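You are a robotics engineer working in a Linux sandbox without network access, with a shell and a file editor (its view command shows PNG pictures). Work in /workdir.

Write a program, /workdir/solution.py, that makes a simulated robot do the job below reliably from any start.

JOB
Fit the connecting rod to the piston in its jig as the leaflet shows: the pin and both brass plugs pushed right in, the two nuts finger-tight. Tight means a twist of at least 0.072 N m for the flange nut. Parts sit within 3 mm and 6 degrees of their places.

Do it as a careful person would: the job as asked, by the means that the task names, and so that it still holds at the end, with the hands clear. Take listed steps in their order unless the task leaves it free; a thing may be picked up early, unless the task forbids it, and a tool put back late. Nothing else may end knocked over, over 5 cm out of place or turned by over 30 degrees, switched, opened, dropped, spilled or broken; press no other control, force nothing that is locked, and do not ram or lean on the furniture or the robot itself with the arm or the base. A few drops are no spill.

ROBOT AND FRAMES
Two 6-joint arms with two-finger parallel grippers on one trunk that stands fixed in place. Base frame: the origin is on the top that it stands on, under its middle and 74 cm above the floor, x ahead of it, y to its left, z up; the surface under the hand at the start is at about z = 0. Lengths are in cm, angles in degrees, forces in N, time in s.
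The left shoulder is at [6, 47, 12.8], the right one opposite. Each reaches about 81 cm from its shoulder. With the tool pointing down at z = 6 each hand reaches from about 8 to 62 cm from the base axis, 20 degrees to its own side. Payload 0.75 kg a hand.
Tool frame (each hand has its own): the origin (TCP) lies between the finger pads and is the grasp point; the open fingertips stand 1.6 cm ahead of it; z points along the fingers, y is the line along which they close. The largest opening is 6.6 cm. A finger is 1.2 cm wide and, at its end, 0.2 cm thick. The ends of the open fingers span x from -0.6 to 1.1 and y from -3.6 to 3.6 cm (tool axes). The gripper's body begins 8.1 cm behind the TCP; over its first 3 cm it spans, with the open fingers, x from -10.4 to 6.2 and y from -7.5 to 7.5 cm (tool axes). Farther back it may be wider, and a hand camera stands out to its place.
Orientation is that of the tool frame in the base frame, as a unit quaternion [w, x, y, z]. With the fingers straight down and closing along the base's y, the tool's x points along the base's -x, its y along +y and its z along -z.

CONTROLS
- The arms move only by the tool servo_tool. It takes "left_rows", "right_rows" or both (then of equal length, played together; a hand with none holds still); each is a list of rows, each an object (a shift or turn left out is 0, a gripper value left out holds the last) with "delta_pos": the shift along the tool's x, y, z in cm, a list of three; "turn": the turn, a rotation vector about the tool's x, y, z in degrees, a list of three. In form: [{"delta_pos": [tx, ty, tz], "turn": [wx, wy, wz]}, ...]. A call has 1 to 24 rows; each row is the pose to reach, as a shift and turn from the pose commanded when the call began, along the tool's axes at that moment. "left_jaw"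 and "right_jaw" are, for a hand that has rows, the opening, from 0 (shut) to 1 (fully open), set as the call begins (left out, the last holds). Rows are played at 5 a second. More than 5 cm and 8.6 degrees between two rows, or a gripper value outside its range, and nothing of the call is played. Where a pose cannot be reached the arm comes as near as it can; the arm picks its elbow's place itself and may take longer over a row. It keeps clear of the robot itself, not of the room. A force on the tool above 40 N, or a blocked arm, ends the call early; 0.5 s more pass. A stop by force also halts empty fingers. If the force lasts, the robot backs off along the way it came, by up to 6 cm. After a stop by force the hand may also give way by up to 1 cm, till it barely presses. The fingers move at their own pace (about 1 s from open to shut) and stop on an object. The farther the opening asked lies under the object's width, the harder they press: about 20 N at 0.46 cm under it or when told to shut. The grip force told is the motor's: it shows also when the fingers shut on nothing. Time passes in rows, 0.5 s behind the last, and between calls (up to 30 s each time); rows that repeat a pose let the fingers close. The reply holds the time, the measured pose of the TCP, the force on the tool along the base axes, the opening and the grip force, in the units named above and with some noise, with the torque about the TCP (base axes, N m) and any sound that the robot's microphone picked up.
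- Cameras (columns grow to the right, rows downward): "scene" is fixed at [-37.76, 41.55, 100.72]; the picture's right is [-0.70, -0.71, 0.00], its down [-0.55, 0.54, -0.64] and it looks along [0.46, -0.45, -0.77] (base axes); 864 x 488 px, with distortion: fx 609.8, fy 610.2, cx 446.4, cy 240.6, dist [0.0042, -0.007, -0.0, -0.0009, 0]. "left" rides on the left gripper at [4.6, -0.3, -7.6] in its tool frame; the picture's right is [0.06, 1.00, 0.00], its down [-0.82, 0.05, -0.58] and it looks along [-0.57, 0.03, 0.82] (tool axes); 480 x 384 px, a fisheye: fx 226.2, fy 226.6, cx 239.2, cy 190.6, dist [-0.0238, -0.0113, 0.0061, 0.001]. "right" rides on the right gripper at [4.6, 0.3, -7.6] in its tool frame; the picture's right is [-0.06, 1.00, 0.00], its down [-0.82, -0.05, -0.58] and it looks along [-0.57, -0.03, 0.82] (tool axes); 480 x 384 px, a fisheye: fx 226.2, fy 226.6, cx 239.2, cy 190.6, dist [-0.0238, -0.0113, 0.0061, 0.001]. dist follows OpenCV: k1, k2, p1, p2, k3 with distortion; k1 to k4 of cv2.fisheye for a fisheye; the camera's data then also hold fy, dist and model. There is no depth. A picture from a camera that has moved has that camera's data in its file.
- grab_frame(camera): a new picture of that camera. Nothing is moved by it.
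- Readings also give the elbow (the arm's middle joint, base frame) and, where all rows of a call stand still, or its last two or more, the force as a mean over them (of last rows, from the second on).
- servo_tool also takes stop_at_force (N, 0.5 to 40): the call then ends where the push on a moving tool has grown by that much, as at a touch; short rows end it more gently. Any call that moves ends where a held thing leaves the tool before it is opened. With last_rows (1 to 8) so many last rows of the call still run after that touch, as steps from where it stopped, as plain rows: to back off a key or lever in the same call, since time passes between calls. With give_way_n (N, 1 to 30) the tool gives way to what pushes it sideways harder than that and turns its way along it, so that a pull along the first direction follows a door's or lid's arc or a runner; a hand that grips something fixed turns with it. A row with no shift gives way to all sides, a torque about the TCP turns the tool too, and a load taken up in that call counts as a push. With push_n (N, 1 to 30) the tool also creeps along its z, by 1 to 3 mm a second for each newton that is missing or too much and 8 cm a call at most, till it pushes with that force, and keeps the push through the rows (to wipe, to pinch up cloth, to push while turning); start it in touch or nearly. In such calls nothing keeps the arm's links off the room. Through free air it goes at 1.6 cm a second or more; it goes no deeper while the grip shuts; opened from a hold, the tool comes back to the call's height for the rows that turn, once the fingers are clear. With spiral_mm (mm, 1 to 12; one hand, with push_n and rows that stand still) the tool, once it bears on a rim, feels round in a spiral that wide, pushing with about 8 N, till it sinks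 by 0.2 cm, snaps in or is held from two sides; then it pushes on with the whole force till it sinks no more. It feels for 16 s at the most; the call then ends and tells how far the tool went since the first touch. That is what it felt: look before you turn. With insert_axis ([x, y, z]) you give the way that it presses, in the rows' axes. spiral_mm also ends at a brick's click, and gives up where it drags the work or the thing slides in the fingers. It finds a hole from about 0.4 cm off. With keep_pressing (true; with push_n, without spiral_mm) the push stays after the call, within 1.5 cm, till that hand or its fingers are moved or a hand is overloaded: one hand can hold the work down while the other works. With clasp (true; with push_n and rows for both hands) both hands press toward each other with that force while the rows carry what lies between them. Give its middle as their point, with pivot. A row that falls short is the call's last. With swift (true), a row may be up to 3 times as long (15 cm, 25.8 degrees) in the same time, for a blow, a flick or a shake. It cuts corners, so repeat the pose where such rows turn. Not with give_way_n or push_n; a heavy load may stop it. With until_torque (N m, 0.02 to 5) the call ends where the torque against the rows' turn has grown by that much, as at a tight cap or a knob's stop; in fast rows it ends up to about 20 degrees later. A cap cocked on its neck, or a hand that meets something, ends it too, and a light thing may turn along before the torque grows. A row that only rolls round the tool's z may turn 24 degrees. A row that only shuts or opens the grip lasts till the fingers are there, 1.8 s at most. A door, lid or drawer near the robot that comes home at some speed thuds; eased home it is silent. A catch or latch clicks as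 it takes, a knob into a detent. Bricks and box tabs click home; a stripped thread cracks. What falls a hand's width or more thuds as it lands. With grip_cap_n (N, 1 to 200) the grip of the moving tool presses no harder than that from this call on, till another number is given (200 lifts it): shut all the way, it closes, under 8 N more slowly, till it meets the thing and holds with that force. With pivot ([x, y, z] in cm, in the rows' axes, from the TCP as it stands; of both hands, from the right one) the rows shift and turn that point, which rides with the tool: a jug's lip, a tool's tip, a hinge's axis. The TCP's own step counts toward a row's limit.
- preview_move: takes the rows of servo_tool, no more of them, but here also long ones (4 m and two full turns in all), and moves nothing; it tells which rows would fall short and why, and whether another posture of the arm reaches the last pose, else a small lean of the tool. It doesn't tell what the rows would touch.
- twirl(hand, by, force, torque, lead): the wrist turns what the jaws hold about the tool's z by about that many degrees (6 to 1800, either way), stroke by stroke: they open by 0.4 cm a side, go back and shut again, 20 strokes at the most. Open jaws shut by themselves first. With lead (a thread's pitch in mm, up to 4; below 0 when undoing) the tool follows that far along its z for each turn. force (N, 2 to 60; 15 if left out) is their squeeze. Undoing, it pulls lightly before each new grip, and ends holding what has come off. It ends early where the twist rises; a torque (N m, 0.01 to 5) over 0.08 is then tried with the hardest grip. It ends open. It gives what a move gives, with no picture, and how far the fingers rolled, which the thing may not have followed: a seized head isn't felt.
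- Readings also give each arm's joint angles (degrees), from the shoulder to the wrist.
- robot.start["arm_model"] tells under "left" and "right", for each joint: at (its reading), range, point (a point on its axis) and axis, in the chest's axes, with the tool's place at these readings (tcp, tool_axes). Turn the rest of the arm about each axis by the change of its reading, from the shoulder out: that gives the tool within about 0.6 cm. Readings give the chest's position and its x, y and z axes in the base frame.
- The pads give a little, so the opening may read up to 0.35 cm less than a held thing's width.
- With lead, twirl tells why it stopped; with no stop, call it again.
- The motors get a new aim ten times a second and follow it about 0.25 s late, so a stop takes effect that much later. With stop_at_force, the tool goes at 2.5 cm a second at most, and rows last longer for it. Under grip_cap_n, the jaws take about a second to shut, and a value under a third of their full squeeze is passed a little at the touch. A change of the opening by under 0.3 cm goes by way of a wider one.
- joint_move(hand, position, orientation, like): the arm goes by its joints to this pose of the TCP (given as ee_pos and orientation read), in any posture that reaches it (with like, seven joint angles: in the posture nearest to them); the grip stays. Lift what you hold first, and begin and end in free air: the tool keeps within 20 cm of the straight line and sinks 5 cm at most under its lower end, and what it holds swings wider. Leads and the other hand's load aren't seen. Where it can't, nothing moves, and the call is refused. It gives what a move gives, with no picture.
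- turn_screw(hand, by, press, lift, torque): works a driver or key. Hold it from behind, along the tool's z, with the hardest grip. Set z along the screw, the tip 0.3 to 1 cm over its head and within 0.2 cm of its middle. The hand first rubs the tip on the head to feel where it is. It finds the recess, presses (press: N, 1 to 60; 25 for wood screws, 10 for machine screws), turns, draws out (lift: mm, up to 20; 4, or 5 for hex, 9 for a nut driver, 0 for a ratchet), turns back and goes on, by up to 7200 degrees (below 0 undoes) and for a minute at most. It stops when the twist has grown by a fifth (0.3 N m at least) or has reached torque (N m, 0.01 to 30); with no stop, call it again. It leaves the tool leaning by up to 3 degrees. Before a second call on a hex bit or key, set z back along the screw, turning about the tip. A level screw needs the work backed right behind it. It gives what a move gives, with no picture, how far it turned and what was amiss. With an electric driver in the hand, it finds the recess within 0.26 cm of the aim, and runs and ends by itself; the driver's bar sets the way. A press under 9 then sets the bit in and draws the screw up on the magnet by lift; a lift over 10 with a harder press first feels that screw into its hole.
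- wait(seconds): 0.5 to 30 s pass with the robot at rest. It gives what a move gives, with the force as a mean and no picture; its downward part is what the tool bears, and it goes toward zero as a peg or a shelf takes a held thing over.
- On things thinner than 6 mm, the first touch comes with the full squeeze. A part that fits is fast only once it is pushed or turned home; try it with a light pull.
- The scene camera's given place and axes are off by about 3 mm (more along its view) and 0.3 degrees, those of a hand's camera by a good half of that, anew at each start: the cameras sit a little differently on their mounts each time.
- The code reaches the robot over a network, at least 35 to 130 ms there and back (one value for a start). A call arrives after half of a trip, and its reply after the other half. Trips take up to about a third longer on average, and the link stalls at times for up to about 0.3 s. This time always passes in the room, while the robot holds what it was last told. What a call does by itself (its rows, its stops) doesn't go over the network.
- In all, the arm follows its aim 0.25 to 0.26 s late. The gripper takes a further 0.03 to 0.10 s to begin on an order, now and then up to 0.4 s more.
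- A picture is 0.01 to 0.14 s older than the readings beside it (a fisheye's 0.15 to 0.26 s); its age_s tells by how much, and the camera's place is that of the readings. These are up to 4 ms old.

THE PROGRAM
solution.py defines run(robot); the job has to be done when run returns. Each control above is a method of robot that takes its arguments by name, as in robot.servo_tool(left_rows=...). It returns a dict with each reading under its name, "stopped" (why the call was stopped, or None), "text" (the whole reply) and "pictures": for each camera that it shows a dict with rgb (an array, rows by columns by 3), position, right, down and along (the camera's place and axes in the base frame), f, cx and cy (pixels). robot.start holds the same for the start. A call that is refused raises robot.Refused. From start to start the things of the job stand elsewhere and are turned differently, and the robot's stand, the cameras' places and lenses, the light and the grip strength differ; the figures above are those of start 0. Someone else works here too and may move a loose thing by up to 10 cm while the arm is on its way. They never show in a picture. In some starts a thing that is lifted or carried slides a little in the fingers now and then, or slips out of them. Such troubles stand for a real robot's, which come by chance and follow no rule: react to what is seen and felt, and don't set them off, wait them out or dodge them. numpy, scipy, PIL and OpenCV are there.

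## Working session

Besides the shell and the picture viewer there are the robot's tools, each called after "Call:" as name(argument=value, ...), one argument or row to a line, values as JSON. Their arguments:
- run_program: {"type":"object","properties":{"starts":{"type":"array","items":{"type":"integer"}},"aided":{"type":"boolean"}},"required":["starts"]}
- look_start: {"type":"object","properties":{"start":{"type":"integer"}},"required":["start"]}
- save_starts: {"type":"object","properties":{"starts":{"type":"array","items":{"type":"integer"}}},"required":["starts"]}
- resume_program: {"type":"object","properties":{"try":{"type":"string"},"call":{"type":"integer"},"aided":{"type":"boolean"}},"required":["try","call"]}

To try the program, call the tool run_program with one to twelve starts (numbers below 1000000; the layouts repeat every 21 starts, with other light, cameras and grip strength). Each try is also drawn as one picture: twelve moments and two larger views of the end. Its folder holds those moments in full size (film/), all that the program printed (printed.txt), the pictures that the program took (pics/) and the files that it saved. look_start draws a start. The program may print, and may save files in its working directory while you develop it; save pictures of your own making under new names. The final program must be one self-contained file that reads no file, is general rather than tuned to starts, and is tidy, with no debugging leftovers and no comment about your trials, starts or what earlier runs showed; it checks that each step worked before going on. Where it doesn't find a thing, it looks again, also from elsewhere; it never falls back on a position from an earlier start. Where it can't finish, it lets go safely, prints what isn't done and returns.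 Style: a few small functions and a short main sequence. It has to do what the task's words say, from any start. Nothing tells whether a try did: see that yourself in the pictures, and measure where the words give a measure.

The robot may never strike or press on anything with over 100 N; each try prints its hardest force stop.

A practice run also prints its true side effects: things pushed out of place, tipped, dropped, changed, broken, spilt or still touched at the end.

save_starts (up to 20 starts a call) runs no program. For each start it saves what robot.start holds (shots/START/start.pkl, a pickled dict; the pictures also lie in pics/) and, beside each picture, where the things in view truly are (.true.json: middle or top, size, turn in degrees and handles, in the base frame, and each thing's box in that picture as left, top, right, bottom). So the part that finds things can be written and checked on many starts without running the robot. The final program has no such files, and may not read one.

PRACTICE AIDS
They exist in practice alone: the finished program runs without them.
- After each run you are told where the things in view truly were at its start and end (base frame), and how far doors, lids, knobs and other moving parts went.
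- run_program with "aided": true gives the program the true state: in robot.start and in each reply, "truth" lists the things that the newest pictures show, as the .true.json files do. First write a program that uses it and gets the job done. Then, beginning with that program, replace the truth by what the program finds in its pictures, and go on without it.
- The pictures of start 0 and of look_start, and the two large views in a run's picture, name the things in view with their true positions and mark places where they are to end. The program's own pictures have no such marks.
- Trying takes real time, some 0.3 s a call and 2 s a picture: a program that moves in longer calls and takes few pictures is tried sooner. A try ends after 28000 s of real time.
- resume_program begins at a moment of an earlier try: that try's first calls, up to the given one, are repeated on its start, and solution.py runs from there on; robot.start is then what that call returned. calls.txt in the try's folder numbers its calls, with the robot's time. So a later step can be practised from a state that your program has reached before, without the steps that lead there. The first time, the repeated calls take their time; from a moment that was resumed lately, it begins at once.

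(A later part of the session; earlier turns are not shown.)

Call:
run_program(
  starts=[109,97,80,66,84,82,64,65,75,70],
  aided=true,
)

```text
start 109: the program ran to its end; ended at 1842 s after 904 calls; force stops 0; side effects: none; picture: runs/040_start109/film.png
truly, at the start (base frame, cm): connecting rod middle [28.3, 17.1, 9.0], turned -120.0 degrees; gudgeon pin middle [-6.2, 28.2, 0.8], turned 124.0 degrees; pin plug middle [9.1, 21.2, 0.7], turned -142.0 degrees; pin plug middle [-3.1, 34.8, 0.7], turned -112.0 degrees; rod shell middle [18.4, -12.6, 1.1], turned -93.0 degrees; setting mandrel middle [7.0, -32.6, 1.7], turned 28.0 degrees; rod cap middle [7.2, -15.3, 1.1], turned -65.0 degrees; flange nut middle [-7.7, -21.0, 0.5], turned 96.0 degrees; flange nut middle [9.8, -27.5, 0.5], turned -90.0 degrees; leaflet middle [34.4, -27.7, 13.3], turned -83.0 degrees; piston middle [11.0, 5.0, 7.1], turned -90.0 degrees; rod holder middle [28.3, 17.1, 6.1], turned -120.0 degrees; mandrel holder middle [16.0, -19.1, 1.1], turned -85.0 degrees; nut holder middle [4.0, -24.0, 0.9], turned -90.0 degrees
truly, at the end (base frame, cm): connecting rod middle [11.0, 5.0, 13.3], turned -90.0 degrees; pin plug middle [11.0, 6.8, 7.2], turned 90.0 degrees; pin plug middle [11.0, 3.2, 7.2], turned -90.0 degrees; setting mandrel middle [11.0, 5.0, 17.2], turned 90.0 degrees; rod cap middle [11.0, 5.0, 18.3], turned 90.0 degrees; flange nut middle [13.6, 5.0, 19.9], turned -78.0 degrees; flange nut middle [8.5, 5.0, 19.9], turned -134.0 degrees; leaflet middle [34.4, -27.7, 13.3], turned -83.0 degrees; blue bench bin middle [54.0, 52.0, 3.8], turned -87.0 degrees; rod holder middle [28.0, 17.5, 6.1], turned -120.0 degrees; pin holder middle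 [3.0, 31.0, 1.1], turned -90.0 degrees; mandrel holder middle [16.0, -19.1, 1.1], turned -85.0 degrees

start 97: the program ran to its end; ended at 2147 s after 1096 calls; force stops 0; side effects: none; picture: runs/040_start97/film.png
truly, at the start (base frame, cm): connecting rod middle [21.8, 18.3, 9.0], turned -88.0 degrees; gudgeon pin middle [13.4, 29.0, 0.8], turned -104.0 degrees; pin plug middle [3.4, 34.5, 0.7], turned 129.0 degrees; rod shell middle [2.7, -32.1, 0.8], turned 68.0 degrees; setting mandrel middle [15.9, -30.0, 1.7], turned 21.0 degrees; rod cap middle [12.1, -16.6, 1.1], turned -42.0 degrees; flange nut middle [-1.0, -27.1, 0.5], turned 152.0 degrees; flange nut middle [14.9, -25.6, 0.5], turned -89.0 degrees; leaflet middle [39.3, -20.7, 13.3], turned -87.0 degrees; blue bench bin middle [59.0, 47.0, 3.8], turned -87.0 degrees; mandrel holder middle [21.0, -24.0, 1.1], turned -90.0 degrees; nut holder middle [9.0, -29.0, 0.9], turned -90.0 degrees; rod holder middle [21.8, 18.3, 6.1], turned -88.0 degrees
truly, at the end (base frame, cm): connecting rod middle [16.0, 0.0, 13.3], turned -90.0 degrees; pin plug middle [16.0, 1.7, 7.2], turned 89.0 degrees; pin plug middle [16.0, -1.9, 7.2], turned -91.0 degrees; setting mandrel middle [16.0, 0.0, 17.2], turned 90.0 degrees; rod cap middle [16.0, 0.1, 18.3], turned -90.0 degrees; flange nut middle [13.5, 0.0, 19.9], turned 164.0 degrees; flange nut middle [18.6, 0.0, 19.9], turned 8.0 degrees; leaflet middle [39.3, -20.7, 13.3], turned -87.0 degrees; mandrel holder middle [21.0, -24.0, 1.1], turned -90.0 degrees; nut holder middle [9.0, -29.0, 0.9], turned -90.0 degrees; rod holder middle [21.7, 18.7, 6.1], turned -88.0 degrees; pin holder middle [8.0, 25.8, 1.1], turned -90.0 degrees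; blue bench bin middle [59.0, 47.0, 3.8], turned -87.0 degrees

start 80: the program ran to its end; ended at 1721 s after 893 calls; force stops 0; side effects: none; picture: runs/040_start80/film.png
truly, at the start (base frame, cm): connecting rod middle [18.0, 17.0, 9.0], turned -90.0 degrees; gudgeon pin middle [2.8, 28.3, 0.8], turned 94.0 degrees; pin plug middle [5.4, 12.1, 0.7], turned -27.0 degrees; pin plug middle [-2.9, 33.4, 0.7], turned -11.0 degrees; rod shell middle [29.2, -11.6, 0.8], turned -142.0 degrees; setting mandrel middle [17.7, -38.3, 1.7], turned -170.0 degrees; rod cap middle [1.2, -16.4, 1.1], turned -54.0 degrees; flange nut middle [-0.6, -34.7, 0.5], turned -92.0 degrees; flange nut middle [3.1, -31.3, 0.5], turned -108.0 degrees; mandrel holder middle [21.0, -24.0, 1.1], turned -90.0 degrees; blue bench bin middle [59.0, 47.0, 3.8], turned -87.0 degrees; nut holder middle [9.0, -29.0, 0.9], turned -90.0 degrees; leaflet middle [53.2, -15.3, 13.3], turned -105.0 degrees; piston middle [16.0, 0.0, 7.1], turned -90.0 degrees; rod holder middle [18.0, 17.0, 6.1], turned -90.0 degrees
truly, at the end (base frame, cm): connecting rod middle [16.0, 0.0, 13.3], turned 90.0 degrees; pin plug middle [16.0, -1.8, 7.2], turned -90.0 degrees; pin plug middle [16.0, 1.8, 7.2], turned 90.0 degrees; setting mandrel middle [16.0, -0.1, 17.2], turned 90.0 degrees; rod cap middle [16.0, 0.0, 18.3], turned 90.0 degrees; flange nut middle [13.4, 0.0, 19.9], turned 165.0 degrees; flange nut middle [18.5, 0.0, 19.9], turned 131.0 degrees; mandrel holder middle [21.0, -24.0, 1.1], turned -90.0 degrees; nut holder middle [9.0, -29.0, 0.9], turned -90.0 degrees; pin holder middle [8.0, 26.0, 1.1], turned -90.0 degrees; rod holder middle [17.9, 17.3, 6.1],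 turned -90.0 degrees; blue bench bin middle [59.0, 47.0, 3.8], turned -87.0 degrees

start 66: the program ran to its end; ended at 1777 s after 877 calls; force stops 0; side effects: none; picture: runs/040_start66/film.png
truly, at the start (base frame, cm): connecting rod middle [22.9, 19.1, 9.0], turned -51.0 degrees; gudgeon pin middle [5.6, 24.6, 0.8], turned -88.0 degrees; pin plug middle [1.5, 17.6, 0.7], turned 107.0 degrees; pin plug middle [3.5, 34.0, 0.7], turned -147.0 degrees; rod shell middle [21.3, -11.7, 0.8], turned 52.0 degrees; setting mandrel middle [0.6, -18.4, 1.7], turned -157.0 degrees; rod cap middle [32.3, -6.1, 1.1], turned 177.0 degrees; flange nut middle [9.9, -19.2, 0.5], turned -29.0 degrees; flange nut middle [1.5, -25.2, 0.5], turned 124.0 degrees; rod holder middle [22.9, 19.1, 6.1], turned -51.0 degrees; leaflet middle [51.2, -21.1, 13.3], turned -98.0 degrees; mandrel holder middle [21.0, -24.0, 1.1], turned -90.0 degrees; piston middle [16.0, 0.0, 7.1], turned -90.0 degrees; nut holder middle [9.0, -29.0, 0.9], turned -90.0 degrees; pin holder middle [9.6, 24.7, 1.1], turned -87.0 degrees
truly, at the end (base frame, cm): connecting rod middle [16.0, 0.0, 13.3], turned 90.0 degrees; pin plug middle [16.0, -1.9, 7.2], turned -90.0 degrees; pin plug middle [16.0, 1.7, 7.2], turned 90.0 degrees; setting mandrel middle [16.0, 0.0, 17.2], turned 90.0 degrees; rod cap middle [16.0, 0.0, 18.3], turned -91.0 degrees; flange nut middle [18.5, 0.0, 19.9], turned 76.0 degrees; flange nut middle [13.4, 0.0, 19.9], turned 166.0 degrees; mandrel holder middle [21.0, -24.0, 1.1], turned -90.0 degrees; nut holder middle [9.0, -29.0, 0.9], turned -90.0 degrees; rod holder middle [22.7, 19.4, 6.1], turned -51.0 degrees; pin holder middle [9.6, 24.7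, 1.1], turned -87.0 degrees; leaflet middle [51.2, -21.1, 13.3], turned -98.0 degrees; blue bench bin middle [59.0, 47.0, 3.8], turned -87.0 degrees

start 84: the program ran to its end; ended at 1044 s after 483 calls; force stops 0; side effects: none; picture: runs/040_start84/film.png
truly, at the start (base frame, cm): connecting rod middle [30.3, 6.0, 9.0], turned -74.0 degrees; gudgeon pin middle [2.8, 20.1, 0.8], turned -11.0 degrees; pin plug middle [9.9, 5.4, 0.7], turned 93.0 degrees; pin plug middle [11.6, 32.6, 0.7], turned 94.0 degrees; rod shell middle [17.4, 7.5, 0.8], turned 124.0 degrees; setting mandrel middle [17.0, -35.0, 1.7], turned -5.0 degrees; rod cap middle [13.5, -19.4, 1.1], turned -42.0 degrees; flange nut middle [2.8, -18.1, 0.5], turned 156.0 degrees; flange nut middle [20.1, -43.5, 0.5], turned -81.0 degrees; leaflet middle [41.9, -36.0, 13.3], turned -82.0 degrees; mandrel holder middle [22.1, -32.6, 1.1], turned -72.0 degrees; blue bench bin middle [59.0, 42.0, 3.8], turned -87.0 degrees; nut holder middle [9.0, -34.0, 0.9], turned -90.0 degrees; piston middle [16.0, -5.0, 7.1], turned -90.0 degrees; pin holder middle [15.6, 21.7, 1.1], turned -73.0 degrees
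truly, at the end (base frame, cm): connecting rod middle [16.0, -5.0, 13.3], turned -90.0 degrees; pin plug middle [15.9, -6.8, 7.2], turned -92.0 degrees; rod shell middle [10.0, 4.4, 0.9], turned 114.0 degrees; setting mandrel middle [17.0, -35.0, 1.7], turned -5.0 degrees; rod cap middle [13.5, -19.4, 1.1], turned -42.0 degrees; flange nut middle [2.8, -18.1, 0.5], turned 156.0 degrees; flange nut middle [20.1, -43.5, 0.5], turned -81.0 degrees; leaflet middle [41.9, -36.0, 13.3], turned -82.0 degrees; mandrel holder middle [22.1, -32.6, 1.1], turned -72.0 degrees; nut holder middle [9.0, -34.0, 0.9], turned -90.0 degrees; pin holder middle [15.6, 21.7, 1.1], turned -73.0 degrees
Stopped because the rod shell is not to be found. Not done: rod shell, mandrel, rod cap, nut, nut

start 82: the program ran to its end; ended at 1563 s after 783 calls; force stops 0; side effects: none; picture: runs/040_start82/film.png
truly, at the start (base frame, cm): connecting rod middle [29.8, 20.0, 9.0], turned -59.0 degrees; gudgeon pin middle [7.9, 19.1, 0.8], turned 93.0 degrees; pin plug middle [3.3, 11.7, 0.7], turned 79.0 degrees; pin plug middle [4.2, 35.4, 0.7], turned 74.0 degrees; rod shell middle [3.8, -13.7, 0.8], turned 121.0 degrees; setting mandrel middle [29.2, -13.1, 1.7], turned 67.0 degrees; rod cap middle [33.1, -27.3, 1.1], turned 49.0 degrees; flange nut middle [1.1, -27.3, 0.5], turned -161.0 degrees; flange nut middle [12.4, -23.9, 1.7], turned 173.0 degrees; mandrel holder middle [21.0, -24.0, 1.1], turned -90.0 degrees; blue bench bin middle [59.0, 47.0, 3.8], turned -87.0 degrees; leaflet middle [54.7, -13.5, 13.3], turned -108.0 degrees; nut holder middle [11.6, -20.9, 0.9], turned -118.0 degrees; rod holder middle [29.8, 20.0, 6.1], turned -59.0 degrees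; piston middle [16.0, 0.0, 7.1], turned -90.0 degrees
truly, at the end (base frame, cm): connecting rod middle [16.0, 0.0, 13.3], turned -90.0 degrees; pin plug middle [16.0, 1.8, 7.2], turned 90.0 degrees; pin plug middle [16.0, -1.8, 7.2], turned -90.0 degrees; setting mandrel middle [16.0, 0.0, 17.2], turned 90.0 degrees; rod cap middle [16.0, 0.0, 18.3], turned 89.0 degrees; flange nut middle [18.5, 0.0, 19.9], turned -163.0 degrees; flange nut middle [13.4, 0.0, 19.9], turned -72.0 degrees; mandrel holder middle [21.0, -24.0, 1.1], turned -90.0 degrees; rod holder middle [29.6, 20.3, 6.1], turned -59.0 degrees; nut holder middle [11.6, -21.0, 0.9], turned -118.0 degrees; blue bench bin middle [59.0, 47.0, 3.8], turned -87.0 degrees; pin holder middle [11.7, 18.7, 1.1], turned -87.0 degrees

start 64: the program ran to its end; ended at 1566 s after 771 calls; force stops 0; side effects: none; picture: runs/040_start64/film.png
truly, at the start (base frame, cm): connecting rod middle [8.6, -23.7, 9.0], turned 69.0 degrees; gudgeon pin middle [26.5, -33.4, 1.5], turned 164.0 degrees; pin plug middle [20.9, -20.2, 0.7], turned -173.0 degrees; pin plug middle [22.3, -40.8, 1.4], turned -41.0 degrees; rod shell middle [1.4, 18.3, 0.8], turned -136.0 degrees; setting mandrel middle [6.0, 26.2, 1.7], turned -113.0 degrees; rod cap middle [32.7, 9.7, 1.1], turned -51.0 degrees; flange nut middle [28.5, 21.5, 0.5], turned -33.0 degrees; flange nut middle [29.9, 25.3, 0.5], turned -97.0 degrees; piston middle [14.0, -10.0, 7.1], turned 90.0 degrees; nut holder middle [21.0, 19.0, 0.9], turned 90.0 degrees; mandrel holder middle [9.0, 14.0, 1.1], turned 90.0 degrees; rod holder middle [8.6, -23.7, 6.1], turned 69.0 degrees; pin holder middle [24.9, -36.3, 1.1], turned 53.0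 degrees
truly, at the end (base frame, cm): connecting rod middle [14.0, -10.0, 13.3], turned 90.0 degrees; pin plug middle [14.0, -11.8, 7.2], turned -90.0 degrees; pin plug middle [14.0, -8.2, 7.2], turned 90.0 degrees; setting mandrel middle [14.0, -10.0, 17.2], turned -90.0 degrees; rod cap middle [14.0, -10.0, 18.3], turned 90.0 degrees; flange nut middle [11.5, -10.0, 19.9], turned 49.0 degrees; flange nut middle [16.6, -10.0, 19.9], turned 72.0 degrees; pin holder middle [24.6, -36.8, 1.1], turned 51.0 degrees; rod holder middle [8.5, -24.2, 6.1], turned 70.0 degrees; nut holder middle [21.0, 19.0, 0.9], turned 90.0 degrees

start 65: the program ran to its end; ended at 1739 s after 834 calls; force stops 0; side effects: none; picture: runs/040_start65/film.png
truly, at the start (base frame, cm): connecting rod middle [-0.7, -26.0, 9.0], turned 115.0 degrees; gudgeon pin middle [29.4, -35.7, 0.8], turned -173.0 degrees; pin plug middle [28.5, -26.4, 0.7], turned -56.0 degrees; pin plug middle [31.7, -40.5, 0.7], turned 78.0 degrees; rod shell middle [9.7, -5.3, 1.8], turned -46.0 degrees; setting mandrel middle [19.9, -5.9, 2.7], turned 120.0 degrees; rod cap middle [21.3, 7.9, 1.1], turned -16.0 degrees; flange nut middle [30.8, 19.1, 0.5], turned -147.0 degrees; flange nut middle [15.0, 25.8, 0.5], turned 99.0 degrees; pin holder middle [22.0, -36.0, 1.1], turned 90.0 degrees; piston middle [14.0, -10.0, 7.1], turned 90.0 degrees; nut holder middle [21.0, 19.0, 0.9], turned 90.0 degrees; rod holder middle [-0.7, -26.0, 6.1], turned 115.0 degrees
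truly, at the end (base frame, cm): connecting rod middle [14.0, -10.0, 13.3], turned 90.0 degrees; pin plug middle [14.0, -8.2, 7.2], turned 90.0 degrees; pin plug middle [14.0, -11.7, 7.2], turned -90.0 degrees; setting mandrel middle [14.0, -10.0, 17.2], turned 90.0 degrees; rod cap middle [14.0, -10.0, 18.3], turned 90.0 degrees; flange nut middle [11.4, -10.0, 19.9], turned 11.0 degrees; flange nut middle [16.5, -10.0, 19.9], turned 66.0 degrees; pin holder middle [22.0, -36.0, 1.1], turned 90.0 degrees; nut holder middle [21.0, 19.0, 0.9], turned 90.0 degrees

start 75: the program ran to its end; ended at 1201 s after 527 calls; force stops 0; side effects: none; picture: runs/040_start75/film.png
truly, at the start (base frame, cm): connecting rod middle [33.8, 17.9, 9.0], turned -59.0 degrees; gudgeon pin middle [13.4, 15.0, 1.2], turned -144.0 degrees; pin plug middle [22.1, 10.5, 1.0], turned -106.0 degrees; pin plug middle [12.8, 32.5, 0.7], turned 114.0 degrees; rod shell middle [25.3, -21.4, 1.1], turned -41.0 degrees; setting mandrel middle [14.1, -9.6, 1.7], turned 163.0 degrees; rod cap middle [8.7, -17.0, 1.1], turned 45.0 degrees; flange nut middle [22.8, -12.0, 0.5], turned -174.0 degrees; flange nut middle [9.6, -29.6, 1.7], turned -12.0 degrees; mandrel holder middle [21.7, -23.9, 1.1], turned -91.0 degrees; leaflet middle [49.6, -22.4, 13.3], turned -107.0 degrees; blue bench bin middle [59.0, 47.0, 3.8], turned -87.0 degrees; piston middle [16.0, 0.0, 7.1], turned -90.0 degrees; nut holder middle [7.8, -28.3, 0.9], turned -110.0 degrees; rod holder middle [33.8, 17.9, 6.1], turned -59.0 degrees
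truly, at the end (base frame, cm): connecting rod middle [16.0, 0.0, 13.3], turned 90.0 degrees; gudgeon pin middle [16.0, -0.4, 7.2], turned -91.0 degrees; rod shell middle [25.3, -21.4, 1.1], turned -41.0 degrees; setting mandrel middle [14.1, -9.6, 1.7], turned 163.0 degrees; rod cap middle [8.7, -17.0, 1.1], turned 45.0 degrees; flange nut middle [22.8, -12.0, 0.5], turned -174.0 degrees; flange nut middle [9.6, -29.6, 1.7], turned -12.0 degrees; mandrel holder middle [21.7, -23.9, 1.1], turned -91.0 degrees; nut holder middle [7.8, -28.3, 0.9], turned -110.0 degrees; leaflet middle [49.6, -22.4, 13.3], turned -107.0 degrees; rod holder middle [33.5, 18.3, 6.1], turned -58.0 degrees; pin holder middle [15.4, 19.3, 1.1], turned -60.0 degrees; blue bench bin middle [59.0, 47.0, 3.8], turned -87.0 degrees
Stopped because the plug is not to be found. Not done: plug, rod shell, mandrel, rod cap, nut, nut

start 70: the program ran to its end; ended at 1479 s after 703 calls; force stops 0; side effects: none; picture: runs/040_start70/film.png
truly, at the start (base frame, cm): connecting rod middle [25.0, 22.8, 9.0], turned -109.0 degrees; gudgeon pin middle [7.5, 20.6, 1.2], turned 146.0 degrees; pin plug middle [11.9, 9.5, 0.7], turned 33.0 degrees; pin plug middle [4.1, 29.9, 0.7], turned -168.0 degrees; rod shell middle [26.5, 10.5, 0.8], turned 25.0 degrees; setting mandrel middle [22.1, -11.7, 1.7], turned -16.0 degrees; rod cap middle [3.1, -15.6, 1.1], turned 140.0 degrees; flange nut middle [14.3, -26.4, 0.5], turned -1.0 degrees; flange nut middle [3.2, -30.9, 1.7], turned 64.0 degrees; leaflet middle [50.1, -23.1, 13.3], turned -72.0 degrees; piston middle [16.0, 0.0, 7.1], turned -90.0 degrees; rod holder middle [25.0, 22.8, 6.1], turned -109.0 degrees; mandrel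 holder middle [21.0, -24.0, 1.1], turned -90.0 degrees; pin holder middle [11.2, 20.3, 1.1], turned -102.0 degrees; nut holder middle [3.5, -27.3, 0.9], turned -126.0 degrees
truly, at the end (base frame, cm): connecting rod middle [16.0, 0.0, 13.3], turned 90.0 degrees; pin plug middle [16.0, -1.7, 7.2], turned -90.0 degrees; pin plug middle [16.0, 2.1, 7.2], turned 89.0 degrees; setting mandrel middle [16.0, 0.0, 17.2], turned -90.0 degrees; rod cap middle [16.0, 0.0, 18.3], turned -90.0 degrees; flange nut middle [13.4, 0.0, 19.9], turned 134.0 degrees; rod holder middle [24.8, 23.2, 6.1], turned -109.0 degrees; mandrel holder middle [21.1, -24.0, 1.1], turned -89.0 degrees; leaflet middle [50.1, -23.1, 13.3], turned -72.0 degrees; nut holder middle [3.5, -27.3, 0.9], turned -126.0 degrees; pin holder middle [11.3, 20.3, 1.1], turned -102.0 degrees
Stopped because the nut is not to be found. Not done: nut
```

```bash
cd /workdir; grep -E "TROUBLE|!!" runs/040_*/log.txt | grep -v "torque grew" | cut -c6-170; echo; awk '/STEP rod shell/{c++} c>=1' runs/040_start84/log.txt | grep -vE "route [0-9]+ 0.0|settle|advance" | cut -c1-200 | sed -E 's/ +/ /g' | head -70
```

```text
040_start109/log.txt:[246 496s] !! servo_tool ['stopped in row 3 (right hand): the held thing left the tool; the commanded pose is now the measured one']
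040_start109/log.txt:[246 496s] TROUBLE plug the right arm was stopped: stopped in row 3 (right hand): the held thing left the tool; the commanded pose is now the me
040_start64/log.txt:[305 626s] TROUBLE rod shell the rod shell is no longer there
040_start65/log.txt:[355 788s] !! servo_tool ['stopped in row 4 (left hand): the held thing left the tool; the commanded pose is now the measured one']
040_start65/log.txt:[355 788s] TROUBLE rod shell the left arm was stopped: stopped in row 4 (left hand): the held thing left the tool; the commanded pose is now the 
040_start65/log.txt:[545 1186s] !! servo_tool ['stopped in row 9 (right hand): the held thing left the tool; the commanded pose is now the measured one']
040_start65/log.txt:[545 1186s] TROUBLE nut the right arm was stopped: stopped in row 9 (right hand): the held thing left the tool; the commanded pose is now the mea
040_start66/log.txt:[199 406s] !! servo_tool ['stopped in row 10 (left hand): the held thing left the tool; the commanded pose is now the measured one']
040_start66/log.txt:[199 406s] TROUBLE plug the left arm was stopped: stopped in row 10 (left hand): the held thing left the tool; the commanded pose is now the meas
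040_start66/log.txt:[255 534s] TROUBLE plug the plug was not gripped well
040_start66/log.txt:[325 688s] TROUBLE plug the plug was not gripped well
040_start66/log.txt:[383 813s] !! servo_tool ['stopped in row 2 (left hand): the held thing left the tool; the commanded pose is now the measured one']
040_start66/log.txt:[383 813s] TROUBLE plug the left arm was stopped: stopped in row 2 (left hand): the held thing left the tool; the commanded pose is now the measu
040_start70/log.txt:[451 896s] !! servo_tool ['stopped in row 9 (right hand): the held thing left the tool; the commanded pose is now the measured one']
040_start70/log.txt:[451 896s] TROUBLE nut the right arm was stopped: stopped in row 9 (right hand): the held thing left the tool; the commanded pose is now the meas
040_start70/log.txt:[480 969s] !! servo_tool ['stopped in row 3 (right hand): the held thing left the tool; the commanded pose is now the measured one']
040_start70/log.txt:[480 969s] TROUBLE nut the right arm was stopped: stopped in row 3 (right hand): the held thing left the tool; the commanded pose is now the meas
040_start70/log.txt:[495 1017s] !! servo_tool ["right hand out of reach, approached as far as the arm can: row 7 (row 7: the arm would meet the robot's body; short b
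040_start75/log.txt:[302 555s] !! servo_tool ['stopped in row 17 (left hand): the held thing left the tool; the commanded pose is now the measured one']
040_start75/log.txt:[302 555s] TROUBLE plug the left arm was stopped: stopped in row 17 (left hand): the held thing left the tool; the commanded pose is now the meas
040_start80/log.txt:[533 1003s] !! servo_tool ['heard: thud', 'stopped in row 10 (right hand): the held thing left the tool; the commanded pose is now the measured o
040_start80/log.txt:[533 1003s] TROUBLE rod cap the right arm was stopped: stopped in row 10 (right hand): the held thing left the tool; the commanded pose is now th
040_start82/log.txt:[247 469s] !! servo_tool ["left hand out of reach, approached as far as the arm can: row 2 (row 2: the arm would meet the robot's body; short by 
040_start82/log.txt:[247 469s] TROUBLE plug the left arm was stopped: out of reach
040_start82/log.txt:[248 474s] !! servo_tool ["left hand out of reach, approached as far as the arm can: row 1 (row 1: the arm would meet the robot's body; short by 
040_start82/log.txt:[249 475s] !! servo_tool ["left hand out of reach, approached as far as the arm can: row 1 (row 1: the arm would meet the robot's body; short by 
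040_start82/log.txt:[250 477s] !! servo_tool ["left hand out of reach, approached as far as the arm can: row 1 (row 1: the arm would meet the robot's body; short by 
040_start82/log.txt:[251 478s] !! servo_tool ["left hand out of reach, approached as far as the arm can: row 1 (row 1: the arm would meet the robot's body; short by 
040_start82/log.txt:[301 623s] !! servo_tool ["left hand out of reach, approached as far as the arm can: row 8 (row 8: the arm would meet the robot's body; short by 
040_start82/log.txt:[301 623s] TROUBLE plug the left arm was stopped: out of reach
040_start84/log.txt:[172 354s] TROUBLE plug the plug was not gripped well
040_start84/log.txt:[192 391s] TROUBLE plug the plug was not gripped well
040_start84/log.txt:[273 573s] TROUBLE plug the plug is not held so that it can be fitted
040_start84/log.txt:[408 859s] !! servo_tool ['heard: thud', 'stopped in row 10 (left hand): the held thing left the tool; the commanded pose is now the measured one
040_start84/log.txt:[408 859s] TROUBLE rod shell the left arm was stopped: stopped in row 10 (left hand): the held thing left the tool; the commanded pose is now the
040_start97/log.txt:[271 482s] TROUBLE pin the pin does not go in
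040_start97/log.txt:[567 1064s] !! servo_tool ["left hand out of reach, approached as far as the arm can: row 2 (row 2: the arm would meet the robot's body; short by
040_start97/log.txt:[567 1064s] TROUBLE plug the left arm was stopped: out of reach
040_start97/log.txt:[569 1075s] !! servo_tool ["left hand out of reach, approached as far as the arm can: row 4 (row 4: the arm would meet the robot's body; short by
040_start97/log.txt:[678 1302s] !! servo_tool ["right hand out of reach, approached as far as the arm can: row 1 (row 1: the arm would meet the robot's body; short b
040_start97/log.txt:[678 1302s] TROUBLE rod shell the right arm was stopped: out of reach
040_start97/log.txt:[692 1348s] !! servo_tool ["right hand out of reach, approached as far as the arm can: row 2 (row 2: the arm would meet the robot's body; short b
040_start97/log.txt:[692 1348s] TROUBLE rod shell the right arm was stopped: out of reach
040_start97/log.txt:[693 1352s] !! servo_tool ["right hand out of reach, approached as far as the arm can: row 1 (row 1: the arm would meet the robot's body; short b

[387 806s] === STEP rod shell
[387 806s] look for rod shell [17. 7.5 0. ]
[387 806s] views left [0. 0. 0.]
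[393 824s] spot rod shell 0.67 0.44 0 [ 17.2 7.39 1.63 -0.03 -0.04 -55.72]
[393 824s] choose rod shell 3.88 ('left', 1, False, False)
[396 839s] last look rod shell 0.43 [ 0.05 -0.02 -0.01] [-0.11 -0.12 -0.03] TRUE [([17.4, 7.5, 0.8], 124.0, 0)]
[405 854s] gripped rod shell 1.83 [ 0.11 0.01 -0.07 0.25 0.19 0.08]
[407 856s] in hand rod shell 1.83 1.15 0.6 [-0.07 0.08 -0.44] TRUE [([17.4, 7.8, 5.2], 124.0, 1)]
[407 856s] route 13 21.46 0.93
[408 859s] !! servo_tool ['heard: thud', 'stopped in row 10 (left hand): the held thing left the tool; the commanded pose is now the measured one']
[408 859s] TROUBLE rod shell the left arm was stopped: stopped in row 10 (left hand): the held thing left the tool; the commanded pose is now the measured one
[410 862s] look for rod shell [14.43 2.2 27.12]
[410 862s] views left [8.67 1.67 1.67]
[416 873s] spot rod shell 1 0.03 0 [ 14.72 0.82 2.73 51.7 -37.29 -64.35]
[416 873s] look for rod shell [ 18.25 -36.5 0. ]
[416 873s] views right [1.67 6.48 1.74]
[419 887s] route 23 41.47 0.3
[422 894s] route 25 41.47 0.3
[425 902s] spot rod shell 0.15 0.09 0 [ 17.21 -34.89 1.42 0.07 0.09 -6.64]
[425 902s] spot rod shell 0.14 0.08 0 [ 17.1 -35. 1.92 -0.18 -0.13 178.86]
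[425 902s] spot rod shell 0.13 0.09 0 [ 16.27 -34.95 1.95 -0.07 -0.17 174.34]
[425 902s] spot rod shell 1 0.08 0 [ 17.22 -35.18 1.76 -4.98 -179.91 0.05]
[443 932s] holder [(np.float64(0.43233336052603977), array([ 30.01, 5.75, 12.94, 0.04, 0.01, 106.36])), (np.float64(0.2840302403676324), array([ 15.52, -2.9 , 12.92, 0.28, 0.3 , 120.87]))
[443 932s] look for rod shell [ 18. -36.5 0. ]
[443 932s] views right [1.67 2.67 3.67]
[449 952s] spot rod shell 0.14 0.13 0 [ 16.31 -34.98 1.94 -0.1 -0.16 176.41]
[449 952s] spot rod shell 0.14 0.11 0 [ 18.89 -34.79 1.06 28.44 -177.72 0. ]
[449 952s] spot rod shell 0.13 0.13 0 [ 16.31 -34.98 1.93 0.1 -0.07 -3.51]
[449 952s] spot rod shell 0.13 0.11 0 [ 18.89 -34.79 1.1 -177.75 -28.37 0.02]
[449 952s] spot rod shell 1 0.09 0 [ 17.14 -35.41 1.63 -95.35 79.84 62.24]
[449 952s] look for rod shell [ 40.75 -57.5 0. ]
[449 952s] views right [18.53 8.92 26.76]
[454 975s] spot rod shell 0.23 0.09 0 [ 40.79 -44.24 1.28 1.08 89.45 154.93]
[454 975s] spot rod shell 0.16 0.12 0 [ 38.92 -45.46 2.77 6.13 86.4 149.69]
[454 975s] spot rod shell 0.12 0.14 0 [ 37.46 -48.51 0.96 177.91 27.24 -0.09]
[454 975s] spot rod shell 0.12 0.07 0 [ 42.5 -47.75 0.67 3.24 -179.97 0. ]
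[454 975s] spot rod shell 1 0.04 0 [ 40.93 -55.98 -0.48 -113.17 103.38 3.6 ]
[454 975s] look for rod shell [ 37.46 -48.51 0.96]
[454 975s] views right [16.89 32.89 48.89]
[454 975s] route 8 4.81 0.23
[474 1004s] holder [(np.float64(0.5197262692598191), array([ 29.94, 5.79, 12.95, -0.04, 0.11, 106.43])), (np.float64(0.14401801537746303), array([ 48.56, -16.36, 13.01, -0.06, -0.01, 80.41])
[474 1004s] look for rod shell [ 18.25 -36.5 0. ]
[474 1004s] views right [1.67 7.25 1.74]
[477 1020s] route 20 49.3 0.3
[479 1026s] route 31 49.3 0.3
[482 1035s] spot rod shell 0.16 0.09 0 [ 17. -35.09 1.81 43.9 -22.93 -4.81]
[482 1035s] spot rod shell 1 0.08 0 [ 17.24 -35.7 2.82 60.01 -3.17 -5.57]
[482 1035s] route 20 44.33 2.05
[483 1044s] END
```

```bash
cd /workdir; awk '/STEP plug/{c++} c>=1' runs/040_start75/log.txt | grep -vE "route [0-9]+ 0.0|settle|advance" | cut -c1-200 | sed -E 's/ +/ /g' | head -70
```

```text
[274 472s] === STEP plug
[274 472s] look for plug [ 9.5 -29.75 0. ]
[274 472s] views right [0. 1. 1.67]
[281 493s] spot plug 0.59 0.2 0.29 [ 9.31 -29.2 1.7 90.18 -52.96 90.18]
[281 493s] spot plug 1 0.19 0.29 [ 9.3 -29.19 1.71 116.63 -20.19 116.66]
[281 493s] look for plug [12.75 32.75 0. ]
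[281 493s] views left [0. 1. 0.]
[288 516s] spot plug 0.71 0.31 0.17 [ 12.75 32.66 0.85 11.29 17.81 -64.11]
[288 516s] choose plug 14.86 ('left', 8, False, array([ 7.5 , 13. , 0.68, 0. , 160. , 0. ]))
[291 535s] last look plug 0.3 [ 0.14 -0.21 -0.02] [ 0.1 0.07 -0.51] TRUE [([22.1, 10.5, 1.0], -106.0, 90), ([12.8, 32.5, 0.7], 114.0, 20)]
[299 547s] gripped plug 1.45 [ 0.05 0.1 0.06 -0.12 0.14 -0.41]
[301 549s] in hand plug 1.45 1.15 0.32 [-0.04 0.04 0.33] TRUE [([22.1, 10.5, 1.0], -106.0, 90), ([12.3, 32.9, 5.8], 114.0, 20)]
[302 555s] !! servo_tool ['stopped in row 17 (left hand): the held thing left the tool; the commanded pose is now the measured one']
[302 555s] TROUBLE plug the left arm was stopped: stopped in row 17 (left hand): the held thing left the tool; the commanded pose is now the measured one
[304 558s] look for plug [10.39 24.17 10.58]
[304 558s] views left [0. 0. 0.]
[310 570s] spot plug 1 0.07 0.08 [ 11.53 25.17 1.47 0.01 0.02 -55.15]
[310 570s] look for plug [22. 10.5 0. ]
[310 570s] views left [1. 0. 0.]
[317 606s] spot plug 0.53 0.36 0.27 [ 22.07 10.6 1.01 75.61 -65.08 75.75]
[317 606s] choose plug 26.02 ('left', 19, False, array([ 32. , -4.5 , 1. , 46.72, -80.93, 46.72]))
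[319 639s] last look plug 0.29 [ 0.02 0.01 -0.01] [ 0.15 0.28 -0.21] TRUE [([22.1, 10.5, 1.0], -106.0, 90), ([10.5, 45.0, 0.7], 36.0, 97)]
[329 654s] gripped plug 1.47 [ 0.08 0.06 -0.17 -0.22 0.12 -0.02]
[331 656s] in hand plug 1.47 1.15 0.41 [ 0.01 0.03 -1.18] TRUE [([22.0, 11.1, 5.3], 124.0, 91), ([10.5, 45.0, 0.7], 36.0, 97)]
[335 670s] in hand plug 1.46 1.15 0.44 [ 0.02 0.03 -1.37] TRUE [([32.5, -4.3, 3.0], 149.0, 90), ([10.5, 45.0, 0.7], 36.0, 97)]
[342 681s] inserted plug 0.0 (0, 0) [-0.69 -0.01 -0.46] [ 0.1 -0. 0.09] TRUE [([32.0, -4.7, 1.0], -117.0, 89), ([10.5, 45.0, 0.7], 36.0, 97)]
[344 684s] look for plug [31.96 -4.58 0.86]
[344 684s] views right [0.48 0. 0. ]
[351 705s] spot plug 0.49 0.17 0.26 [ 22. -11.42 0.07 -66.75 -39.68 159.64]
[351 705s] spot plug 0.47 0.3 0.22 [ 31.32 -4.06 0.89 16.31 -89.04 16.11]
[351 705s] choose plug 15.04 ('left', 25, False, array([ 7.5, 13. , 0.8, 0. , 0. , 180. ]))
[355 725s] last look plug 0.3 [ 0.01 -0.81 -0. ] [-0.47 -0.08 -0.18] TRUE [([31.6, -4.4, 1.0], -152.0, 90), ([10.5, 45.0, 0.7], 36.0, 97)]
[366 740s] gripped plug 1.45 [ 0.41 -0.36 -0. 0.27 0.76 -0.41]
[368 742s] in hand plug 1.44 1.15 0.42 [-0.05 -0.04 1.23] TRUE [([31.6, -4.3, 4.0], 109.0, 90), ([10.5, 45.0, 0.7], 36.0, 97)]
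[371 751s] in hand plug 1.44 1.15 0.48 [ 0.05 -0.01 -1.07] TRUE [([7.6, 12.8, 3.6], 1.0, 147), ([10.5, 45.0, 0.7], 36.0, 97)]
[379 762s] inserted plug -0.02 (0, 0) [ 0.1 -0.16 -0.57] [-0.03 -0.15 0.08] TRUE [([7.4, 13.0, 1.2], 0.0, 147), ([10.5, 45.0, 0.7], 36.0, 97)]
[381 766s] look for plug [ 7.77 13.15 0.88]
[381 766s] views left [0. 0. 0.]
[388 789s] spot plug 0.55 0.29 0.16 [ 6.91 13.54 0.69 30.17 1.42 -172.07]
[388 789s] choose plug 0.0 ('left', 0, False, False)
[390 797s] last look plug 0.25 [-0.03 -0.05 -0.01] [-0.05 0.46 0.59] TRUE [([6.9, 13.4, 0.7], 6.0, 163), ([10.5, 45.0, 0.7], 36.0, 97)]
[399 810s] gripped plug 1.44 [ 0.03 0.04 -0.04 -0.31 0.06 -0.44]
[401 812s] in hand plug 1.44 1.15 0.45 [-0.03 0.09 -1.83] TRUE [([6.6, 14.1, 5.2], 5.0, 163), ([10.5, 45.0, 0.7], 36.0, 97)]
[404 816s] in hand plug 1.44 1.15 0.43 [ 0.03 -0.02 -0.44] TRUE [([16.1, 5.9, 6.5], 91.0, 173), ([10.5, 45.0, 0.7], 36.0, 97)]
[404 816s] jig offset 0.51 [ 0.12 -0.02 0.07] ERR [ 0.02 -0.07 0.01]
[404 816s] piston 0.44 0.03 [([16.0, 0.0, 7.1], -91.0, 0)]
[412 828s] inserted plug 0.23 (0, 0) [-1.04 0.04 -0.31] [-0.43 0.04 -0.13] TRUE [([16.0, 2.3, 7.2], 90.0, 173), ([10.5, 45.0, 0.7], 36.0, 97)]
[416 833s] jig offset 0.52 [ 0.1 -0.14 0.03]
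[416 833s] piston 0.36 1.22 [([16.0, 0.0, 7.1], -91.0, 0)]
[416 833s] pushed plug 0 0.25 3.32 inf TRUE [([16.0, 2.3, 7.2], 90.0, 173), ([10.5, 45.0, 0.7], 36.0, 97)] [([16.0, -0.4, 7.2], -91.0, 26)] [([16.0, 0.0, 7.1], -91.0, 0)]
[424 846s] route 1 5.48 0.3
[426 847s] jig offset 0.53 [ 0.07 -0.13 0.05]
[426 847s] piston 0.38 -0.66 [([16.0, 0.0, 7.1], -91.0, 0)]
[426 847s] pushed plug 1 0.35 2.98 0.05 TRUE [([16.0, 1.7, 7.2], 90.0, 172), ([10.5, 45.0, 0.7], 36.0, 97)] [([16.0, -0.4, 7.2], -91.0, 26)] [([16.0, 0.0, 7.1], -91.0, 0)]
[426 847s] CHECKPOINT 3 cpu 210.86
[426 847s] === STEP plug
[426 847s] look for plug [ 12.5 -10.5 0. ]
[426 847s] views right [2.15 0. 0. ]
[434 872s] spot plug 0.55 0.27 0.37 [ 22.44 -11.79 0.84 77.14 -86.45 80.97]
[434 872s] spot plug 0.13 0.28 0.37 [ 22.44 -11.74 0.9 -61.99 -73.75 -61.83]
[434 872s] spot plug 0.13 0.27 0.37 [ 22.44 -11.79 0.85 76.64 -87.46 79.53]
[434 872s] spot plug 1 0.04 0.04 [12.81 -9.73 1.61 -0. 0.04 2.86]
[434 872s] look for plug [ 25. -22.25 0. ]
[434 872s] views right [0.49 0. 1. ]
[442 908s] spot plug 0.55 0.24 0.31 [ 22.63 -11.75 0.74 -75.83 -64.7 -75.96]
[442 908s] spot plug 0.17 0.24 0.31 [ 22.63 -11.74 0.74 -76.42 -64.32 -76.47]
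[442 908s] spot plug 0.16 0.21 0.31 [ 22.62 -11.61 0.4 -66.69 -21.84 -96.13]
[442 908s] spot plug 1 0.05 0.06 [ 24.87 -21.25 1.67 -0.02 0.04 54.98]
[460 942s] holder [(np.float64(0.4572566048660162), array([ 33.46, 18.36, 12.92, -0.12, 0.04, 121.14])), (np.float64(0.1265819692033662), array([ 6.26, -66.66, 13.01, 0.02, 0.05, 93.77])),
[460 942s] look for plug [ 22.75 -12. 0. ]
```

```bash
cd /workdir; awk '/STEP nut/{c++} c>=2' runs/040_start70/log.txt | grep -vE "route [0-9]+ 0.0|settle|advance" | cut -c1-200 | sed -E 's/ +/ /g' | head -70
```

```text
[590 1189s] === STEP nut
[590 1189s] look for nut [19. 2.75 0. ]
[590 1189s] views left [4.15 1.67 1.67]
[597 1208s] spot nut 1 0.08 0.07 [ 18.06 2.73 0.57 -37.57 98.54 75.09]
[597 1208s] look for nut [18.5 -6.75 0. ]
[597 1208s] views right [5.81 1.67 1.67]
[606 1233s] spot nut 1 0.05 0.07 [ 20.14 -6. 0.47 -11.15 -20.83 -117.05]
[606 1233s] look for nut [13.75 6. 0. ]
[606 1233s] views right [5.99 3.67 2.73]
[614 1260s] spot nut 0.17 0.11 0.1 [ 20.02 -1.24 -0.27 -18.65 6.33 141.65]
[614 1260s] spot nut 1 0.06 0.06 [ 14.84 5.78 1.44 164.31 73.37 -0.03]
[632 1289s] holder [(np.float64(0.5040868625380318), array([ 25.17, 23.05, 12.96, -0.13, 0.08, -108.62])), (np.float64(0.2877243856149135), array([16.32, -0.19, 12.99, 0.16, 0.09, 89.89]))
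[632 1289s] look for nut [13.75 15. 0. ]
[632 1289s] views left [3.67 1.67 0. ]
[640 1317s] spot nut 1 0.06 0.05 [ 11.78 13.7 1.14 38.98 117.33 7.1 ]
[640 1317s] look for nut [53. -9.25 0. ]
[640 1317s] views left [inf inf inf]
[640 1317s] look for nut [20. -7.25 0. ]
[640 1317s] views right [5.67 1.67 1.67]
[649 1343s] spot nut 1 0.1 0.1 [21.81 -5.65 0.37 5.24 1.14 54.42]
[649 1343s] look for nut [14. -6.75 0. ]
[649 1343s] views right [4.15 1.67 1.67]
[655 1358s] spot nut 1 0.06 0.05 [ 12.74 -5.93 0.86 -43.62 -174.63 0.01]
[673 1385s] holder [(np.float64(0.5003206454851958), array([ 25.12, 23.14, 13.1 , -0.1 , 0.06, -108.64])), (np.float64(0.30164509077048673), array([16.31, -0.03, 12.98, 0.18, 0.28, 88.7 ])
[673 1385s] look for nut [ 54.25 -47. 0. ]
[673 1385s] views right [18.28 3.67 12.92]
[680 1406s] spot nut 1 0.07 0.05 [ 52.97 -44.43 1.41 102.86 75. -17.14]
[680 1406s] look for nut [ 13.75 -15.25 0. ]
[680 1406s] views right [0. 0. 0.]
[687 1429s] spot nut 1 0.0 0.0 [ 12.59 -15.94 1.91 26.4 103.86 -0.78]
[687 1429s] look for nut [20. -1.5 0. ]
[687 1429s] views right [12.12 1.67 1.67]
[694 1449s] spot nut 1 0.07 0.06 [ 20.19 -1.47 1.05 -109.31 70.27 119.14]
[694 1449s] look for nut [20. 6.75 0. ]
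[694 1449s] views left [4.15 1.67 1.67]
[701 1469s] spot nut 1 0.08 0.1 [ 21.48 6.18 0.49 53.61 18.91 -36.25]
[703 1478s] END
```

```bash
cd /workdir; ls; wc -l src/*.py asm.py; cat src/i_finding.py
```

```text
__pycache__
an1.py
an2.py
an3.py
an4.py
asm.py
build.py
cam.py
dev.py
ed.py
final.py
fit_finger.py
fit_jig.py
fit_parts.py
geo.py
kin.py
kv.py
lg.sh
lib0.py
offline.py
p1.py
p2.py
p3.py
p4.py
p5.py
p6.py
pics
prep13.py
runs
shapefit.py
sheet.py
shots
solution.py
src
start0
t1.py
t_46.py
t_cal.py
t_cal2.py
t_cal3.py
t_cap.py
t_col.py
t_col2.py
t_dim.py
t_drift.py
t_ex.py
t_force.py
t_hand.py
t_hand2.py
t_hand3.py
t_hand4.py
t_jig.py
t_lays.py
t_like.py
t_map.py
t_moved.py
t_near.py
t_off.py
t_one.py
t_pin.py
t_pin2.py
t_pin3.py
t_pin4.py
t_plan.py
t_r.py
t_rec.py
t_rec_show.py
t_route.py
t_seat.py
t_self.py
t_self2.py
t_self3.py
t_self4.py
t_self5.py
t_self6.py
t_spot.py
t_two.py
tmp
truth.pkl
v.py
    93 src/a_geometry.py
   140 src/b_shapes.py
   199 src/c_pictures.py
   174 src/d_arm.py
    53 src/e_calibration.py
   196 src/f_bench.py
   105 src/g_parts.py
   135 src/h_station.py
    99 src/i_finding.py
   240 src/j_handling.py
   232 src/k_steps.py
  1666 asm.py
  3332 total
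# ---------------------------------------------------------------- finding parts

RIVALS = {PLUG: NUT, NUT: PLUG}
FAINT, DOUBTFUL, SURE = 0.12, 0.17, 0.26


def stripes(pictures, T):
    """How far the shading of a pin at T runs along it, as that of a polished cylinder does (0 to 1)."""
    sums = np.zeros(2)
    for picture in pictures:
        ends = picture.pixels(apply(T, [(-1.5, 0, 0), (1.5, 0, 0)]))
        inside = cv2.erode(picture.silhouette(PIN.shape, T), np.ones((7, 7))) > 0
        (c, s), (gx, gy) = unit(ends[1] - ends[0]), (g[inside] for g in picture.gradients())
        sums += norm(gx * s - gy * c, axis=1).sum(), (norm(gx * c + gy * s, axis=1) + 0.5).sum()
    return min(sums[0] / (4 * sums[1] + 1), 1)


def spot(station, pictures, part, place):
    """The likeliest part of a kind within 12 cm of a place: its merit and its pose."""
    i, j = cells(place)
    grid, best = GRID[max(i - 48, 0):i + 48, max(j - 48, 0):j + 48], (0, None)
    found = patches(plan_view(pictures, grid), grid, part.size, part.colour, 24 if part is PIN else 4)
    for score, patch in found + [(1, at(*place))]:
        if best[0] < SURE and score > 0.12:
            merit, T = recognise(pictures, part, patch[:3, 3])
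            merit *= 1.2 * np.sqrt(stripes(pictures, T)) if part is PIN else 1
            rival = recognise(pictures, RIVALS[part], patch[:3, 3])[0] if part in RIVALS else 0
            note("spot", part.name, score, merit, rival, six(T))
            if rival > max(merit, DOUBTFUL):
                station.leads.append((RIVALS[part], T[:3, 3]))
            else:
                best = max(best, (merit, T), key=RANK)
    return best


def likely_places(station, part):
    """Where the survey suggests that a part lies. The pin hardly stands out, so its holder is a clue too."""
    found = patches(station.plan, GRID, part.size, GLEAM if part is PIN else part.colour, 6)
    if part is PIN:
        found[1:1] = patches(station.plan[::2, ::2], GRID[::2, ::2], (17.6, 4.8), WHITE, 1)
    return [T[:3, 3] for _, T in found]


def comb(station, part, places):
    """Look closely at places on the bench till a part is surely found: its merit, its pose and the pictures."""
    best, visited = (DOUBTFUL, None, None), []
    while places and best[0] < SURE:
        place = places.pop(0)
        if (all(norm(place[:2] - other[:2]) > 1.5 for _, other in station.leads)
                and all(norm(place[:2] - other[:2]) > 5 for other in visited)):
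            note("look for", part.name, place)
            visited.append(place)
            pictures = station.inspect([*place[:2], 1], (17, 22, 28))
            if len(pictures) > 1:
                merit, T = spot(station, pictures, part, place)
                best = max(best, (merit, T, pictures), key=RANK)
                if merit > FAINT:
                    places.insert(0, T[:3, 3])
    return best


def examine(station, part, T, reach=0.8):
    """Look at a part that should be within some reach of T among the known things: its merit, its pose and the pictures."""
    pictures = station.inspect(T[:3, 3], (17, 22, 28), 2)
    if not pictures:
        raise Trouble(f"there is no view of the {part.name}")
    shifts = lattice(-reach, reach, -reach, reach, -0.8, reach, 0.1)
    merit, found = match(pictures, part, tilts(part, T, *np.arange(12, 16 * reach, 12)), shifts, [0.3] * 3 + [8] * 3, 3,
                         station.others(part))
    note("examine", part.name, merit, six(inv(T) @ found))
    if merit > FAINT:
        station.set_known(**{part.name: moved(found, part.shape.solids)})
    return merit, found, pictures


def find(station, part, seat):
    """The pose of a part and close pictures of it: by its seat or holder if it was last there, or else on the bench.

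    The bench is surveyed anew where it is not found.
    """
    for attempt in range(3):
        if attempt:
            station.survey()
            station.map()
            station.find_holder()
        leads = [place for kind, place in station.leads[::-1] if kind is part]
        for home in [seat.pose] * bool(seat.way[2]) + [station.holder] * (part is ROD):
            if any(norm(place[:2] - home[:2, 3]) < 4 for place in leads):
                merit, T, pictures = examine(station, part, home, 2)
                if merit > DOUBTFUL:
                    return T, pictures
        station.set_known(**{part.name: []})
        station.leads = [lead for lead in station.leads if lead[0] is not part and not attempt]
        _, T, pictures = comb(station, part, leads[:2] + likely_places(station, part))
        if pictures:
            return T, pictures
    raise Lost(f"the {part.name} is not to be found")
```

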